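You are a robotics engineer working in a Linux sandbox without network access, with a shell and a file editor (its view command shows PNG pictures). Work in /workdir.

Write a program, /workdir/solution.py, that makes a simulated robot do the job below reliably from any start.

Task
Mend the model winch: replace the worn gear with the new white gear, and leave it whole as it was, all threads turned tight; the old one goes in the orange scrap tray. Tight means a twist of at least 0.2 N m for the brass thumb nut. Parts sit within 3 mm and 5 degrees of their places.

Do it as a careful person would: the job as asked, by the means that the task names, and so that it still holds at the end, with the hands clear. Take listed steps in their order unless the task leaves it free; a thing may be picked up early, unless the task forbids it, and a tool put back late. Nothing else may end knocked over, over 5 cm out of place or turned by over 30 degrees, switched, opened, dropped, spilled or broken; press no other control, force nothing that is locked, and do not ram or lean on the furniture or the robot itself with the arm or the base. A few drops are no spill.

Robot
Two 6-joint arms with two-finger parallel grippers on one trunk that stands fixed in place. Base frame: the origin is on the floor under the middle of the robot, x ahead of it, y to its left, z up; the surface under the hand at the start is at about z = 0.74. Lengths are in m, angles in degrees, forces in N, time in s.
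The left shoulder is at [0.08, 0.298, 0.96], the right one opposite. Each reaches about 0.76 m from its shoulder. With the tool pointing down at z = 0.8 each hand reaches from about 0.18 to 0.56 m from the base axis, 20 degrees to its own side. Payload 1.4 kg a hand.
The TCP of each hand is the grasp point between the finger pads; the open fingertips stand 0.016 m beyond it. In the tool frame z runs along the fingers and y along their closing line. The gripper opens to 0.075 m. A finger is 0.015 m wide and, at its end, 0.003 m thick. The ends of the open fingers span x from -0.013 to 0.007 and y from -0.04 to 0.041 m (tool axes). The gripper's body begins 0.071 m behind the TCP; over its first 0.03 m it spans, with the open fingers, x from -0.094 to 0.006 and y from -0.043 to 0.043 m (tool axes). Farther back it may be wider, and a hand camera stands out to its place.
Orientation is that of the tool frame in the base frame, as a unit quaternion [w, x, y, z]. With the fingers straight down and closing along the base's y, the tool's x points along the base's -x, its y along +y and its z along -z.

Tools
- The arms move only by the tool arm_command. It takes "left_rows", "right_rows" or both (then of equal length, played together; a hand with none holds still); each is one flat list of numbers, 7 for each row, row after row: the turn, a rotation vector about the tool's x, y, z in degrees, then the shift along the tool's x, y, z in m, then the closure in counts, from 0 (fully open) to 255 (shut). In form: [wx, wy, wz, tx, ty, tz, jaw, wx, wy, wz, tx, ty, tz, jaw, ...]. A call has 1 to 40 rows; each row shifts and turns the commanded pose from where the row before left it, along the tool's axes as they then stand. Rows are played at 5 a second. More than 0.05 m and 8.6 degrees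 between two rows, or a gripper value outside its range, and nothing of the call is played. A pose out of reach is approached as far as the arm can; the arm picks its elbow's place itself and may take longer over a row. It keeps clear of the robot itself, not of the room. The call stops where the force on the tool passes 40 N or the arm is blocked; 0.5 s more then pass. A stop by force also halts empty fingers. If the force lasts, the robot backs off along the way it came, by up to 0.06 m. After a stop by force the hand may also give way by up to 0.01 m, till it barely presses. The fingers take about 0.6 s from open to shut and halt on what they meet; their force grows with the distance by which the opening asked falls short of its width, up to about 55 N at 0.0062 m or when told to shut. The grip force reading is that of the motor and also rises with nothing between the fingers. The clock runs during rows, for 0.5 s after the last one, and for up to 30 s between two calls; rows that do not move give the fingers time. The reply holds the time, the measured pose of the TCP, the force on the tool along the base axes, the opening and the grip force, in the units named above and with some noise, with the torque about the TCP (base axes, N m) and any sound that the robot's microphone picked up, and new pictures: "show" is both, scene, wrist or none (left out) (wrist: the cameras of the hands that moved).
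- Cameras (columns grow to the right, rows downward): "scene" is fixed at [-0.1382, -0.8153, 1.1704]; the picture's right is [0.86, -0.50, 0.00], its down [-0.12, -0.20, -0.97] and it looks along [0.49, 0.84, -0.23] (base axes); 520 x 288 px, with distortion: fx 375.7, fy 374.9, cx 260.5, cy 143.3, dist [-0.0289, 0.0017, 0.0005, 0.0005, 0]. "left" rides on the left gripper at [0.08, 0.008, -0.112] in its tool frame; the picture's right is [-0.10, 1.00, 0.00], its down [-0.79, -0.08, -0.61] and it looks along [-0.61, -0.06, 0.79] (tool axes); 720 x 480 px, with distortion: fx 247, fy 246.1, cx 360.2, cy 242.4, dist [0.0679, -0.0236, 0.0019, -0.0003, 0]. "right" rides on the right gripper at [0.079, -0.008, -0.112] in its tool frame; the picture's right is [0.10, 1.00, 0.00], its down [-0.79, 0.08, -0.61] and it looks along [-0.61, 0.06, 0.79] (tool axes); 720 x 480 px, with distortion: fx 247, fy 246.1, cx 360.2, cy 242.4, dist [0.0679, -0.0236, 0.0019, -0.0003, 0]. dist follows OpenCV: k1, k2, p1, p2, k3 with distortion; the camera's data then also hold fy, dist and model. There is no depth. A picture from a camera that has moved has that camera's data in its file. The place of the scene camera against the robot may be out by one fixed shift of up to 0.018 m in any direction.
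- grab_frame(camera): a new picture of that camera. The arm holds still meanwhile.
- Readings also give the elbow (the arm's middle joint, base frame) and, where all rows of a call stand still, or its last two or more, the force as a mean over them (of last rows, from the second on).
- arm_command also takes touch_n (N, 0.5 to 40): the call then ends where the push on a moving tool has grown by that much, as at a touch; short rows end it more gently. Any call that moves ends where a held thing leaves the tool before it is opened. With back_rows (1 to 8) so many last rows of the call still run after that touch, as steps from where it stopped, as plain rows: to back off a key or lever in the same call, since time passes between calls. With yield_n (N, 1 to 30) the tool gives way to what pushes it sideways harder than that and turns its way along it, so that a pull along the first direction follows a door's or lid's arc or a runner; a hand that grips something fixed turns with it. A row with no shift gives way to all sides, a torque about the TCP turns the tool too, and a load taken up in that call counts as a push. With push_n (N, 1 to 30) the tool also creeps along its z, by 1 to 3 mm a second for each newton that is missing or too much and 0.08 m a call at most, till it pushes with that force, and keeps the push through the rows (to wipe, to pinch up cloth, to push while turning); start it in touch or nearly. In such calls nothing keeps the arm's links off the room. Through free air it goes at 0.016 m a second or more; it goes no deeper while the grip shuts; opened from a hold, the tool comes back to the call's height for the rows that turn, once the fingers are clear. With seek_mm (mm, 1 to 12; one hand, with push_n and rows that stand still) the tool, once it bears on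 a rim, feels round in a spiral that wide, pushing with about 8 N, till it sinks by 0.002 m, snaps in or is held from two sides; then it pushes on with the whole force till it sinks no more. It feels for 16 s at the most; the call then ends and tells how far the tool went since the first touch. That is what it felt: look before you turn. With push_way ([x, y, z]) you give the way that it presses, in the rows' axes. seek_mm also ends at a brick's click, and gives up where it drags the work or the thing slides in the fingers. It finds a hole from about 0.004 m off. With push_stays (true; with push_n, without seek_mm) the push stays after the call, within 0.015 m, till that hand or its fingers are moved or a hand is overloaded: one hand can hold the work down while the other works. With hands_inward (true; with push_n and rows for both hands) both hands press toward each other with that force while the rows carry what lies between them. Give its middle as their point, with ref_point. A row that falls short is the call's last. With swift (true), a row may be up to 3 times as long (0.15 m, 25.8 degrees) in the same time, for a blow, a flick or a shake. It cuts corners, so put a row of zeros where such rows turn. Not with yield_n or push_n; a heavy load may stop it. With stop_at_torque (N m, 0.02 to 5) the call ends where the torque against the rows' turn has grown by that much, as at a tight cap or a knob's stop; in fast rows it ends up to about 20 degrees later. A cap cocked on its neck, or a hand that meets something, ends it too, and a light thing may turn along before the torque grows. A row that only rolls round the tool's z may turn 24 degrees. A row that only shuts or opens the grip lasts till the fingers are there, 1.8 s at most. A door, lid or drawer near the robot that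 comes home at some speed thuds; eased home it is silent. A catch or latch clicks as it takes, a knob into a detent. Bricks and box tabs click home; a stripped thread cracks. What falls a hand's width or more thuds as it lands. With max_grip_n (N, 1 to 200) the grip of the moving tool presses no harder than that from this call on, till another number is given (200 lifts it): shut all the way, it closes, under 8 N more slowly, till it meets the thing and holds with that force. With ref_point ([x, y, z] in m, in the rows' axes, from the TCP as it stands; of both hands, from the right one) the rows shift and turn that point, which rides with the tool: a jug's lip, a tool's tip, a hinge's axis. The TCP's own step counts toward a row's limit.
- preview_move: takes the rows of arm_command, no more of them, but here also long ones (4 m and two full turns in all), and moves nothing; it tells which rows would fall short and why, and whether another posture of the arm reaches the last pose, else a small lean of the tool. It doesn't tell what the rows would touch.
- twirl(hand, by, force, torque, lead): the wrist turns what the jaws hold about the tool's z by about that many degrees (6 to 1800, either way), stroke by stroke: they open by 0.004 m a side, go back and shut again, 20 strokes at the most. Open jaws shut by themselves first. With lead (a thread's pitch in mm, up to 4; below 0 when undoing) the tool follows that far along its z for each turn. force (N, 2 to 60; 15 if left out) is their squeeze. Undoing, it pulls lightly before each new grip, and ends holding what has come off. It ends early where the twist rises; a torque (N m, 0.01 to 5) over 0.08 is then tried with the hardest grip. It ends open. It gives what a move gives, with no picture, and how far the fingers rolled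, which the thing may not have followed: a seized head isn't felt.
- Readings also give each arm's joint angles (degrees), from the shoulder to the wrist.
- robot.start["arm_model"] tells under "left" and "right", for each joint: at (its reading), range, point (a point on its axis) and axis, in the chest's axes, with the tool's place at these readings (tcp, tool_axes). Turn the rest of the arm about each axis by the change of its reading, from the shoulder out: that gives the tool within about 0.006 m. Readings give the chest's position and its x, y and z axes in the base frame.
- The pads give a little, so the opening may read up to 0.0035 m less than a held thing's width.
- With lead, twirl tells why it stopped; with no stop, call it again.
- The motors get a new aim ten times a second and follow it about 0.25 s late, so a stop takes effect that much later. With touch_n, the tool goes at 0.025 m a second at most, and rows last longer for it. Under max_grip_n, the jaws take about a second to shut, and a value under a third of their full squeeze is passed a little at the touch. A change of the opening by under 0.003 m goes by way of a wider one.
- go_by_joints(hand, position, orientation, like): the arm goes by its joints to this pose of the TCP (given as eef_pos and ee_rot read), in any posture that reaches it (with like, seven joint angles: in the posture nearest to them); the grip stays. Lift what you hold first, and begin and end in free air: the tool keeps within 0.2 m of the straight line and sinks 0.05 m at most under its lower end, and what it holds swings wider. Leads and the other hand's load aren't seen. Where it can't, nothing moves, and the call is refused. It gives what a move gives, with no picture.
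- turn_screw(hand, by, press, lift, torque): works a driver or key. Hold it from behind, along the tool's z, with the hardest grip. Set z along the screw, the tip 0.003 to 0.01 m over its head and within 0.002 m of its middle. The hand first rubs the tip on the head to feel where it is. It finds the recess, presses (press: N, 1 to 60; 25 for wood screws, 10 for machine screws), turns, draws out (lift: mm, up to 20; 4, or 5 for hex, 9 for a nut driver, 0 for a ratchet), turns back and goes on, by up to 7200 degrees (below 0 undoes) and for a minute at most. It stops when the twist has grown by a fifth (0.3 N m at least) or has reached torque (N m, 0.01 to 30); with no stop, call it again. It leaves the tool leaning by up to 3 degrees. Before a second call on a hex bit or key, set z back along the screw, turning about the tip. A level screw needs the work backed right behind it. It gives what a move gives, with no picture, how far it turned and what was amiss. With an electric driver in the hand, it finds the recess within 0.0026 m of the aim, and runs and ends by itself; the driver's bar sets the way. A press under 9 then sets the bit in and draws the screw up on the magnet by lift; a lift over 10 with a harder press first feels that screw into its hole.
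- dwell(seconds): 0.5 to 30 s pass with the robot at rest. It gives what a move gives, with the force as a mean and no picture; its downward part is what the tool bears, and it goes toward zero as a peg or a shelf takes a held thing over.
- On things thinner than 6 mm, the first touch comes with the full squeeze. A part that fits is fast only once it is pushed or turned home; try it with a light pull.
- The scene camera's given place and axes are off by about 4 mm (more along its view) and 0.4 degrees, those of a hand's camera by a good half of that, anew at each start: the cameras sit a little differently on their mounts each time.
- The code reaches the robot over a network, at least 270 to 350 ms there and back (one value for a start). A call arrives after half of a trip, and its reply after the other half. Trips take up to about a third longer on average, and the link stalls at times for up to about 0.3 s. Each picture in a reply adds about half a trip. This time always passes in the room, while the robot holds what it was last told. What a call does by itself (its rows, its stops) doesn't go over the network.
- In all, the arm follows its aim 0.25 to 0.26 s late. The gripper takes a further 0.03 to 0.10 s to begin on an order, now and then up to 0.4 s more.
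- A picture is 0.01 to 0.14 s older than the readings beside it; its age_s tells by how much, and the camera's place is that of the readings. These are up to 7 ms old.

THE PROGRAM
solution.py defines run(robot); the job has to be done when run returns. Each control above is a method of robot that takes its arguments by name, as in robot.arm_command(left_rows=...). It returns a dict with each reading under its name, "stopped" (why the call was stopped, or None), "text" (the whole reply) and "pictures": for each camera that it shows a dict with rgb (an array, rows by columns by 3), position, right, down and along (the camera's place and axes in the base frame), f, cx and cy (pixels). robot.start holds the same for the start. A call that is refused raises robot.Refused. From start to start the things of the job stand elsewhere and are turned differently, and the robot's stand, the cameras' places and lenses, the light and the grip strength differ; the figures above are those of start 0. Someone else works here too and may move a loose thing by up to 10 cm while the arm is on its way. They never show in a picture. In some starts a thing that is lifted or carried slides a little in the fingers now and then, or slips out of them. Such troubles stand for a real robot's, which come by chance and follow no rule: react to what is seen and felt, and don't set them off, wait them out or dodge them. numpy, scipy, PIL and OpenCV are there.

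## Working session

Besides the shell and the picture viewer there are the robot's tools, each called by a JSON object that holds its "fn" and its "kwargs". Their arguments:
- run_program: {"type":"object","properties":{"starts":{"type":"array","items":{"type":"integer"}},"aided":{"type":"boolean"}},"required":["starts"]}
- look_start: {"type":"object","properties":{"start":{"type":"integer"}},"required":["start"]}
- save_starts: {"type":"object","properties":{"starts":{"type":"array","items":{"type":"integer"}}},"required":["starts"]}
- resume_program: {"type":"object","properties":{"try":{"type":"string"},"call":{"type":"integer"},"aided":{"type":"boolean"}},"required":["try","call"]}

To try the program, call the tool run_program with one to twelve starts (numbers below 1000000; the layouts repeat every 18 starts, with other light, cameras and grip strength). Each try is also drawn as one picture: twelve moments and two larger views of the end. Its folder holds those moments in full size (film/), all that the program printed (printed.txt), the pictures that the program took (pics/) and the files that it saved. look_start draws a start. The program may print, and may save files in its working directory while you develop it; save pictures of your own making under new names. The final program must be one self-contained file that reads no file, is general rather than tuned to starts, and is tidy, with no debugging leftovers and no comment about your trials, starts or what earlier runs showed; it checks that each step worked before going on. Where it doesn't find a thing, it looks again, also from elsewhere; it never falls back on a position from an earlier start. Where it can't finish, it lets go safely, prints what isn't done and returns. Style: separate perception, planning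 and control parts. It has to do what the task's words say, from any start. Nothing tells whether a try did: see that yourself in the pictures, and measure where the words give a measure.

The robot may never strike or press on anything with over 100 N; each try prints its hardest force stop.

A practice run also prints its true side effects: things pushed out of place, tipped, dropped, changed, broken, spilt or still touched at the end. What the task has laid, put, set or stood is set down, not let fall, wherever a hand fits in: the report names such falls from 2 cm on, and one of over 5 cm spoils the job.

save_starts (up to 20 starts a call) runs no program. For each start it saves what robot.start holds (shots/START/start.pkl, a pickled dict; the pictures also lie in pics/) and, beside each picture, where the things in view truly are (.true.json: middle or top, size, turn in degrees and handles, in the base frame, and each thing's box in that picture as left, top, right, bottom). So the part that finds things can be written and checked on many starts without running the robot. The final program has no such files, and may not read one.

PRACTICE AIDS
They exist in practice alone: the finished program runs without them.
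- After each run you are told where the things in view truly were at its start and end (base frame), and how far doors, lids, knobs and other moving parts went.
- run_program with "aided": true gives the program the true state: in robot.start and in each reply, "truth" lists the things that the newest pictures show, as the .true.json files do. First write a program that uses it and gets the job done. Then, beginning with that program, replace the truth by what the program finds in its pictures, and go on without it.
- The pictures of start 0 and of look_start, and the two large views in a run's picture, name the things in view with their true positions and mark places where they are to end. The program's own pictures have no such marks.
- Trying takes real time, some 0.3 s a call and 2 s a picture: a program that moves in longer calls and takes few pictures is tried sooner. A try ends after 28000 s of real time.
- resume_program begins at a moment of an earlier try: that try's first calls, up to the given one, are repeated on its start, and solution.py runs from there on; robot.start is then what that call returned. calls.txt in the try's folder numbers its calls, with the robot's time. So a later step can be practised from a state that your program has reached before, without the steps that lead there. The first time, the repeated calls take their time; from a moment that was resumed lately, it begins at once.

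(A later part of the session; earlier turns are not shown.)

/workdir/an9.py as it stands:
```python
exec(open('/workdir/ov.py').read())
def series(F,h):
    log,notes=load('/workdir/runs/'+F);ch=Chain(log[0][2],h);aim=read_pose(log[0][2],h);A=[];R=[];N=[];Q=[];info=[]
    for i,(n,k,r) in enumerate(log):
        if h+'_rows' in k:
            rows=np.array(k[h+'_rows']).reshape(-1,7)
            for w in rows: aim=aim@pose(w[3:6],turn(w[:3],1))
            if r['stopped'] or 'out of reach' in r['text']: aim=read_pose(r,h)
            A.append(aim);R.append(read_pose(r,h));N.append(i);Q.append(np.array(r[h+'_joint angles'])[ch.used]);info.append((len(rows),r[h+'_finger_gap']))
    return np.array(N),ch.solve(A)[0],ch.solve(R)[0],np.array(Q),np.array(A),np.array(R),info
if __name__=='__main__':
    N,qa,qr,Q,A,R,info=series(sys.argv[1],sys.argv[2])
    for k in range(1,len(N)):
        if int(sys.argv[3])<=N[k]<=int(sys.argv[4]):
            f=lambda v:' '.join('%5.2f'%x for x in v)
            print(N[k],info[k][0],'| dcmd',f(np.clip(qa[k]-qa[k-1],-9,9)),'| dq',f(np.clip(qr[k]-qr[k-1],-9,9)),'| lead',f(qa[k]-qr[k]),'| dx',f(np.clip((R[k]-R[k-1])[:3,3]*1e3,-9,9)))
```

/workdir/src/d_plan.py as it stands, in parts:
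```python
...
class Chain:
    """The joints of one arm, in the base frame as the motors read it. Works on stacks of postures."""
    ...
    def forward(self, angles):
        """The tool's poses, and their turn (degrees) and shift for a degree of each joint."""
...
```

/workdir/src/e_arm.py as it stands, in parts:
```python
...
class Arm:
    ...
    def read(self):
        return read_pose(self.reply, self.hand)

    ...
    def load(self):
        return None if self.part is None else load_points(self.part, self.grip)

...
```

View /workdir/v/a.png

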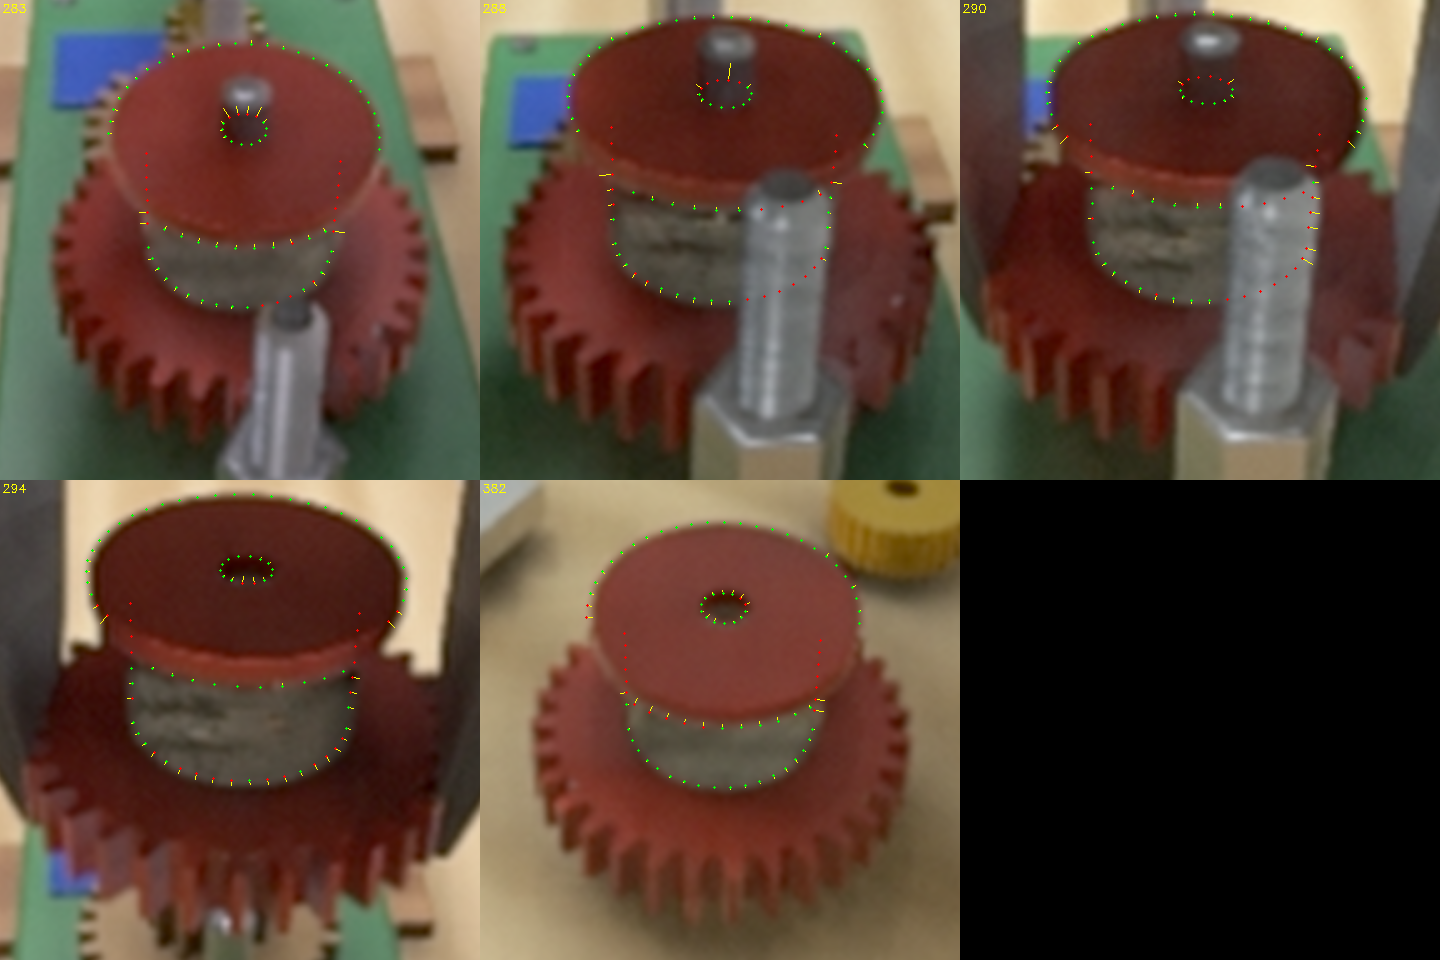

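```bash
cd /workdir; cat > /tmp/a.py <<'E'
exec(open('/workdir/an9.py').read().split("if __name__")[0])
for F,h in (('015_start17','right'),('015_start0','left'),('015_start13','right'),('015_start3','left')):
    N,qa,qr,Q,A,R,info=series(F,h);log,_=load('runs/'+F);ch=Chain(log[0][2],h)
    _,S=ch.forward(qr);J=S.copy();J[:,3:]*=180/np.pi
    W=np.array([np.r_[log[i][2][h+'_ft_torque'],log[i][2][h+'_ft_force']] for i in N])
    tau=np.einsum('nij,ni->nj',J,W);lead=qa-qr
    ok=(np.abs(lead).max(1)<4);print(F,ok.sum(),len(ok))
    for j in range(6):
        d=np.diff(lead[:,j]);t=np.diff(tau[:,j]);m=ok[1:]&ok[:-1]&(np.abs(np.diff(qr,axis=0)).max(1)<5)
        k=(d[m]@t[m])/(d[m]@d[m]);print('  j%d k %.2f Nm/deg r %.2f | tau pct'%(j,k,np.corrcoef(d[m],t[m])[0,1]),np.percentile(tau[ok,j],[5,25,50,75,95]),'lead pct',np.percentile(lead[ok,j],[5,25,50,75,95]))
E
python /tmp/a.py
```

```text
015_start17 286 286
  j0 k 0.09 Nm/deg r 0.02 | tau pct [-0.41 -0.18 -0.    0.16  0.37] lead pct [-0.43 -0.28 -0.21 -0.13  0.  ]
  j1 k -0.71 Nm/deg r -0.29 | tau pct [-1.19 -0.34 -0.    0.32  0.8 ] lead pct [-0.97 -0.62 -0.28 -0.04  0.35]
  j2 k -0.39 Nm/deg r -0.19 | tau pct [-1.21 -0.51 -0.05  0.44  1.31] lead pct [-0.55 -0.11  0.13  0.49  1.15]
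  j3 k -0.09 Nm/deg r -0.05 | tau pct [-0.97 -0.3  -0.01  0.33  1.01] lead pct [-0.9  -0.46 -0.21  0.05  0.39]
  j4 k 0.01 Nm/deg r 0.01 | tau pct [-0.15 -0.06  0.    0.06  0.13] lead pct [-0.28 -0.07  0.13  0.31  0.52]
  j5 k -0.02 Nm/deg r -0.03 | tau pct [-0.14 -0.04  0.01  0.05  0.16] lead pct [-0.43 -0.14 -0.02  0.1   0.34]
015_start0 174 174
  j0 k 0.09 Nm/deg r 0.02 | tau pct [-0.38 -0.13  0.07  0.21  0.44] lead pct [-0.18 -0.01  0.1   0.23  0.34]
  j1 k -0.71 Nm/deg r -0.30 | tau pct [-0.84 -0.34 -0.02  0.24  0.66] lead pct [-0.91 -0.7  -0.5  -0.09  0.29]
  j2 k 0.13 Nm/deg r 0.07 | tau pct [-1.14 -0.64 -0.07  0.29  1.03] lead pct [-0.82 -0.19  0.18  0.6   1.17]
  j3 k -0.37 Nm/deg r -0.21 | tau pct [-1.   -0.42 -0.06  0.22  0.93] lead pct [-0.78 -0.23  0.1   0.43  0.87]
  j4 k 0.15 Nm/deg r 0.17 | tau pct [-0.17 -0.07 -0.01  0.06  0.13] lead pct [-0.5  -0.28 -0.17 -0.04  0.2 ]
  j5 k 0.03 Nm/deg r 0.03 | tau pct [-0.16 -0.05 -0.    0.04  0.14] lead pct [-0.26 -0.03  0.17  0.32  0.77]
015_start13 111 111
  j0 k 0.18 Nm/deg r 0.06 | tau pct [-0.47 -0.21  0.02  0.2   0.44] lead pct [-0.45 -0.27 -0.18 -0.04  0.08]
  j1 k -0.37 Nm/deg r -0.21 | tau pct [-0.94 -0.36  0.    0.22  0.69] lead pct [-0.69 -0.38 -0.2   0.06  0.57]
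  j2 k -0.17 Nm/deg r -0.08 | tau pct [-1.07 -0.64 -0.12  0.23  0.89] lead pct [-0.46 -0.07  0.17  0.49  0.71]
  j3 k -0.23 Nm/deg r -0.16 | tau pct [-0.81 -0.41 -0.07  0.13  0.58] lead pct [-0.94 -0.57 -0.23  0.03  0.32]
  j4 k -0.02 Nm/deg r -0.01 | tau pct [-0.15 -0.07 -0.01  0.07  0.16] lead pct [-0.49 -0.24 -0.13 -0.02  0.15]
  j5 k 0.05 Nm/deg r 0.08 | tau pct [-0.09 -0.04 -0.    0.04  0.1 ] lead pct [-0.58 -0.34 -0.18 -0.01  0.2 ]
015_start3 157 157
  j0 k 0.57 Nm/deg r 0.16 | tau pct [-0.29 -0.13  0.04  0.22  0.46] lead pct [-0.3  -0.17 -0.06  0.02  0.12]
  j1 k -0.69 Nm/deg r -0.32 | tau pct [-0.78 -0.35 -0.13  0.16  0.59] lead pct [-0.51 -0.27  0.07  0.39  0.83]
  j2 k -0.30 Nm/deg r -0.14 | tau pct [-1.12 -0.65 -0.21  0.24  0.91] lead pct [-1.39 -0.72 -0.41 -0.15  0.16]
  j3 k -0.11 Nm/deg r -0.07 | tau pct [-0.83 -0.46 -0.06  0.22  0.66] lead pct [-0.32 -0.07  0.14  0.4   0.76]
  j4 k -0.02 Nm/deg r -0.03 | tau pct [-0.17 -0.07 -0.01  0.06  0.12] lead pct [-0.15  0.04  0.14  0.23  0.38]
  j5 k 0.08 Nm/deg r 0.13 | tau pct [-0.12 -0.04 -0.    0.03  0.1 ] lead pct [-0.29 -0.07  0.05  0.19  0.54]
```

```bash
cd /workdir; cp solution.py old/solution_015.py; sed -n '417,421p' runs/015_start17/calls.txt | cut -c1-200; cat > solution.py <<'E'
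import numpy as np
from scipy.spatial.transform import Rotation
np.set_printoptions(precision=2,suppress=True,linewidth=200)
def run(robot):
    S={'r':robot.start}
    def R(): w,x,y,z=S['r']['right_ee_rot'];return Rotation.from_quat([x,y,z,w]).as_matrix()
    def go(label,shifts,**k):
        p0=np.array(S['r']['right_eef_pos']);q0=np.array(S['r']['right_joint angles'])
        rows=[x for s in shifts for x in (0,0,0,*(R().T@np.array(s)*1e-3),255)]
        r=S['r']=robot.arm_command(right_rows=[float(x) for x in rows],**k)
        ex=[l for l in r['text'].split('\n') if l.strip() and not l.startswith(('left_','right_','chest','time_s','left joints','right joints'))]
        T=[(np.array(t['centre'])*1e3,t['tilt']) for t in r.get('truth') or [] if t['name'] in('winch drum','winch housing') and 'centre' in t] if 'show' in k else ''
        print(label,'t%.1f'%r['time_s'],'d',(np.array(r['right_eef_pos'])-p0)*1e3,'p',np.array(r['right_eef_pos'])*1e3,'F',r['right_ft_force'],ex if 'show' not in k or 'seek_mm' in k else '',T)
    z=(0,0,0)
    go('up',[(0,0,5),z],show='wrist')
    for i in range(6): go('tiny',[(0.01*(-1)**i,0,0)])
    for i in range(3): go('rest',[z,z])
    for i in range(6): go('x+1',[(1,0,0)])
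    for i in range(6): go('x-1 slow',[(-.2,0,0)]*5)
    for i in range(4): go('y+1',[(0,1,0)])
    for i in range(4): go('y-1',[(0,-1,0)])
    for i in range(5): go('z+1',[(0,0,1)])
    go('look',[z],show='wrist')
    for i in range(18): go('z-1',[(0,0,-1)],**({'show':'wrist'} if i%3==2 else {}))
    go('seek',[z]*3,push_n=5,seek_mm=5,push_way=[float(x) for x in R().T@[0,0,-1]],show='wrist')
    go('look',[z],show='wrist')
E
```

```text
417 784.9 s arm_command
418 786.0 s arm_command
419 786.3 s grab_frame
420 788.6 s arm_command
421 789.9 s arm_command
```

{"fn": "resume_program", "kwargs": {"try": "015_start17", "call": 419, "aided": true}}

```text
start 17: the program ran to its end; ended at 865 s after 56 calls; force stops 0; side effects: wn drum is still touched; picture: runs/016_start17/film.png
truly, at the start (base frame, m): white gear middle [0.345, -0.242, 0.765], turned -97.0 degrees; winch drum middle [0.48, -0.032, 0.798], turned -90.0 degrees; bearing bar middle [0.48, -0.015, 0.823], turned -90.0 degrees; brass thumb nut middle [0.48, 0.047, 0.834], turned -90.0 degrees; brass thumb nut middle [0.48, -0.077, 0.834], turned -90.0 degrees; worn gear middle [0.48, 0.001, 0.789], turned -90.0 degrees; orange scrap tray top [0.495, -0.215, 0.757], turned -90.0 degrees; orange scrap tray middle [0.495, -0.215, 0.763], turned -90.0 degrees; folded club t-shirt middle [0.44, -0.413, 0.771], turned -89.0 degrees; folded club t-shirt middle [0.448, -0.408, 0.75], turned -91.0 degrees; winch repair board middle [0.44, -0.015, 0.75], turned -90.0 degrees; winch housing middle [0.48, -0.015, 0.796], turned -90.0 degrees
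truly, at the end (base frame, m): white gear middle [0.48, 0.001, 0.789], turned -109.0 degrees; winch drum middle [0.478, -0.034, 0.839], turned -81.0 degrees; bearing bar middle [0.366, -0.014, 0.764], turned -90.0 degrees; brass thumb nut middle [0.419, 0.12, 0.76], turned 0.0 degrees; brass thumb nut middle [0.414, -0.142, 0.76], turned -175.0 degrees; worn gear middle [0.492, -0.212, 0.769], turned -171.0 degrees; orange scrap tray top [0.495, -0.215, 0.757], turned -90.0 degrees; winch housing middle [0.479, -0.016, 0.796], turned -90.0 degrees; winch repair board middle [0.44, -0.015, 0.75], turned -90.0 degrees; orange scrap tray middle [0.495, -0.215, 0.763], turned -90.0 degrees; teal club t-shirt middle [0.754, -0.207, 0.775], its own corners (two of the hem, then the upper outer ends) [[0.78, -0.25, 0.741], [0.743, -0.21, 0.741], [0.779, -0.097, 0.741], [0.788, -0.177, 0.741]], the middle of its top edge [0.773, -0.183, 0.806], 16% lying open; winch leaflet middle [0.772, 0.152, 0.873], turned -80.0 degrees; folded club t-shirt middle [0.448, -0.408, 0.75], turned -91.0 degrees; folded club t-shirt middle [0.44, -0.413, 0.771], turned -89.0 degrees
 0.2, -1.5] [] 
z+1 t829.8 d [-0.1  0.   0.3] p [479.5 -34.3 861.1] F [2.8, 1.6, -0.6] [] 
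z+1 t830.9 d [ 0.2 -1.4  0.4] p [479.7 -35.7 861.5] F [-3.0, -1.7, -1.2] [] 
look t832.0 d [-0.3  1.1  0.5] p [479.4 -34.6 862. ] F [0.0, 0.4, -0.6]  [(array([480., -28., 856.]), 1), (array([480., -15., 796.]), 0)]
z-1 t833.2 d [0.1 0.  0.2] p [479.5 -34.6 862.2] F [1.2, 0.4, -1.0] [] 
z-1 t834.3 d [-0.6  0.  -1.2] p [478.9 -34.6 861. ] F [0.6, 0.7, -0.4] [] 
z-1 t835.4 d [ 0.1 -0.2  0.3] p [479.  -34.8 861.3] F [1.5, 1.1, -0.6]  [(array([480., -28., 855.]), 1), (array([480., -15., 796.]), 0)]
z-1 t836.6 d [ 0.   0.  -0.4] p [479.  -34.8 860.9] F [-0.3, 0.1, -0.6] [] 
z-1 t837.7 d [ 0.4  0.3 -0.1] p [479.4 -34.5 860.8] F [0.3, 0.6, -0.2] [] 
z-1 t838.8 d [-0.8  0.3 -2.3] p [478.6 -34.2 858.5] F [1.0, -0.5, 0.4]  [(array([480., -28., 853.]), 1), (array([480., -15., 796.]), 0)]
z-1 t840.1 d [ 0.2 -0.7  0.2] p [478.8 -34.9 858.7] F [-0.2, -0.1, -0.7] [] 
z-1 t841.1 d [ 0.6  0.4 -0.6] p [479.4 -34.5 858.1] F [0.5, -0.7, -0.2] [] 
z-1 t842.2 d [-1.1 -0.9 -3. ] p [478.3 -35.4 855.1] F [-1.9, -1.5, -0.7]  [(array([479., -29., 849.]), 1), (array([480., -15., 796.]), 0)]
z-1 t843.5 d [0.  1.1 0. ] p [478.3 -34.3 855.1] F [-0.8, -0.5, -0.4] [] 
z-1 t844.6 d [ 0.5 -0.5  0.4] p [478.8 -34.8 855.5] F [-0.6, 0.4, 0.0] [] 
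z-1 t845.7 d [ 0.4  0.3 -0.1] p [479.2 -34.5 855.4] F [0.4, 0.5, 0.0]  [(array([480., -28., 849.]), 1), (array([480., -15., 796.]), 0)]
z-1 t847.0 d [ 0.3 -0.6 -1.4] p [479.5 -35.1 854. ] F [1.9, 1.6, -0.2] [] 
z-1 t848.0 d [-0.9  0.8 -1.8] p [478.6 -34.3 852.2] F [1.6, -0.8, 0.5] [] 
z-1 t849.1 d [ 0.1 -0.3 -0.2] p [478.7 -34.6 852. ] F [0.4, 0.7, 1.8]  [(array([480., -28., 846.]), 1), (array([480., -15., 796.]), 0)]
z-1 t850.4 d [ 0.   0.  -0.2] p [478.7 -34.6 851.8] F [1.0, 0.6, 1.0] [] 
z-1 t851.5 d [0.1 0.1 0. ] p [478.8 -34.5 851.8] F [0.3, 0.2, 1.3] [] 
z-1 t852.5 d [ 0.1 -0.2  0.2] p [478.9 -34.7 852. ] F [0.9, 0.9, 2.2]  [(array([480., -28., 846.]), 1), (array([480., -15., 796.]), 0)]
seek t863.8 d [-1.7 -6.1 -7.8] p [477.2 -40.8 844.2] F [-1.7, -1.5, 0.3] ['the right tool went since the first touch: [-0.0021, -0.0059, -0.008]', 'stopped in row 3 (right hand): it sank and bears again, or is held from two sides; the commanded pose is now the measured one'] [(array([478., -34., 839.]), 8), (array([479., -16., 796.]), 0)]
look t865.0 d [-0.1 -0.1 -0.2] p [477.1 -40.9 844. ] F [0.2, 0.1, 1.2]  [(array([478., -34., 839.]), 8), (array([479., -16., 796.]), 0)]
```

```bash
cd /workdir; head -42 runs/016_start17/printed.txt | cut -c1-130; ls runs/016_start17/pics | tail -4; python - <<'E'
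import cv2,glob,numpy as np
f=sorted(glob.glob('/workdir/runs/016_start17/pics/*right.png'))[-3:]
cv2.imwrite('/workdir/v/a.png',np.hstack([cv2.resize(cv2.imread(x)[::-1,::-1][140:380,260:460],None,fx=2.4,fy=2.4,interpolation=cv2.INTER_CUBIC) for x in f]))
E
```

```text
up t787.8 d [-0.8 -0.5  1.4] p [478.7 -36.3 856.4] F [0.9, 0.6, -0.6]  [(array([480., -30., 850.]), 1), (array([480., -15., 796.])
tiny t789.1 d [-0.2  0.2  0.1] p [478.5 -36.1 856.5] F [0.4, 0.3, -0.3] [] 
tiny t790.1 d [0.  0.  0.1] p [478.5 -36.1 856.6] F [-0.2, 0.2, 0.1] [] 
tiny t791.2 d [0.1 0.1 0. ] p [478.6 -36.  856.6] F [0.1, 0.3, -1.3] [] 
tiny t792.3 d [0.  0.  0.1] p [478.6 -36.  856.7] F [0.5, 0.5, -1.0] [] 
tiny t793.4 d [0.  0.  0.1] p [478.6 -36.  856.8] F [-1.0, -0.7, -0.5] [] 
tiny t794.5 d [0. 0. 0.] p [478.6 -36.  856.8] F [0.1, 0.0, -0.9] [] 
rest t795.8 d [0.1 0.1 0.1] p [478.7 -35.9 856.9] F [-0.5, 0.0, -0.3] [] 
rest t797.1 d [0. 0. 0.] p [478.7 -35.9 856.9] F [0.5, -0.7, -0.2] [] 
rest t798.4 d [-0.1 -0.1  0.1] p [478.6 -36.  857. ] F [-0.6, -0.3, -0.5] [] 
x+1 t799.4 d [ 0.8 -0.5  0.3] p [479.4 -36.5 857.3] F [-1.1, -0.9, -1.0] [] 
x+1 t800.5 d [1.3 0.5 2. ] p [480.7 -36.  859.3] F [-1.2, 0.2, -0.1] [] 
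x+1 t801.6 d [1.7 0.6 3.2] p [482.4 -35.4 862.5] F [-0.9, -0.6, 0.1] [] 
x+1 t802.7 d [0.6 0.4 0.6] p [483.  -35.  863.1] F [-1.5, 0.5, -0.2] [] 
x+1 t803.8 d [ 1.1  0.1 -0.6] p [484.1 -34.9 862.5] F [-0.8, -0.2, 0.3] [] 
x+1 t804.9 d [1.  0.4 0.6] p [485.1 -34.5 863.1] F [-1.8, -0.2, -0.5] [] 
x-1 slow t806.8 d [0.  0.1 0. ] p [485.1 -34.4 863.1] F [-0.2, 0.3, -0.2] [] 
x-1 slow t808.7 d [-1.5 -0.9 -1.6] p [483.6 -35.3 861.5] F [2.2, 1.8, -0.1] [] 
x-1 slow t810.6 d [-1.4  0.1 -2.6] p [482.2 -35.2 858.9] F [0.9, 0.5, 0.0] [] 
x-1 slow t812.5 d [-1.3 -0.6 -1.1] p [480.9 -35.8 857.8] F [1.5, 0.2, 0.1] [] 
x-1 slow t814.4 d [-0.2  0.4  0.1] p [480.7 -35.4 857.9] F [0.4, 0.2, -0.3] [] 
x-1 slow t816.3 d [-1.6 -0.5 -0.9] p [479.1 -35.9 857. ] F [1.6, 1.3, 0.3] [] 
y+1 t817.3 d [-0.6  0.7  0.1] p [478.5 -35.2 857.1] F [-0.1, 0.0, -0.9] [] 
y+1 t818.4 d [-0.7  1.  -0.3] p [477.8 -34.2 856.8] F [0.6, -1.0, -0.9] [] 
y+1 t819.5 d [0.2 0.2 0.2] p [478. -34. 857.] F [-1.0, -1.1, -0.9] [] 
y+1 t820.6 d [0.6 0.4 0.8] p [478.6 -33.6 857.8] F [-1.4, -1.3, -0.8] [] 
y-1 t821.6 d [0.  0.1 0.1] p [478.6 -33.5 857.9] F [-0.4, -0.4, -0.8] [] 
y-1 t822.7 d [ 0.6 -0.6  0.7] p [479.2 -34.1 858.6] F [1.6, 1.0, 0.3] [] 
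y-1 t824.3 d [ 0.2 -0.4 -0.4] p [479.4 -34.5 858.2] F [-0.2, 0.1, -0.2] [] 
y-1 t825.5 d [ 0.1 -0.2  0.2] p [479.5 -34.7 858.4] F [1.4, 0.0, 0.6] [] 
z+1 t826.5 d [ 0.1 -0.2  0. ] p [479.6 -34.9 858.4] F [0.5, 0.0, 0.1] [] 
z+1 t827.6 d [ 0.2 -1.1  0.3] p [479.8 -36.  858.7] F [-3.1, -1.8, -1.1] [] 
z+1 t828.7 d [-0.2  1.7  2.1] p [479.6 -34.3 860.8] F [-0.3, 0.2, -1.5] [] 
z+1 t829.8 d [-0.1  0.   0.3] p [479.5 -34.3 861.1] F [2.8, 1.6, -0.6] [] 
z+1 t830.9 d [ 0.2 -1.4  0.4] p [479.7 -35.7 861.5] F [-3.0, -1.7, -1.2] [] 
look t832.0 d [-0.3  1.1  0.5] p [479.4 -34.6 862. ] F [0.0, 0.4, -0.6]  [(array([480., -28., 856.]), 1), (array([480., -15., 796.
z-1 t833.2 d [0.1 0.  0.2] p [479.5 -34.6 862.2] F [1.2, 0.4, -1.0] [] 
z-1 t834.3 d [-0.6  0.  -1.2] p [478.9 -34.6 861. ] F [0.6, 0.7, -0.4] [] 
z-1 t835.4 d [ 0.1 -0.2  0.3] p [479.  -34.8 861.3] F [1.5, 1.1, -0.6]  [(array([480., -28., 855.]), 1), (array([480., -15., 796.]
z-1 t836.6 d [ 0.   0.  -0.4] p [479.  -34.8 860.9] F [-0.3, 0.1, -0.6] [] 
z-1 t837.7 d [ 0.4  0.3 -0.1] p [479.4 -34.5 860.8] F [0.3, 0.6, -0.2] [] 
z-1 t838.8 d [-0.8  0.3 -2.3] p [478.6 -34.2 858.5] F [1.0, -0.5, 0.4]  [(array([480., -28., 853.]), 1), (array([480., -15., 796.]
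524_right.json
524_right.png
526_right.json
526_right.png
```

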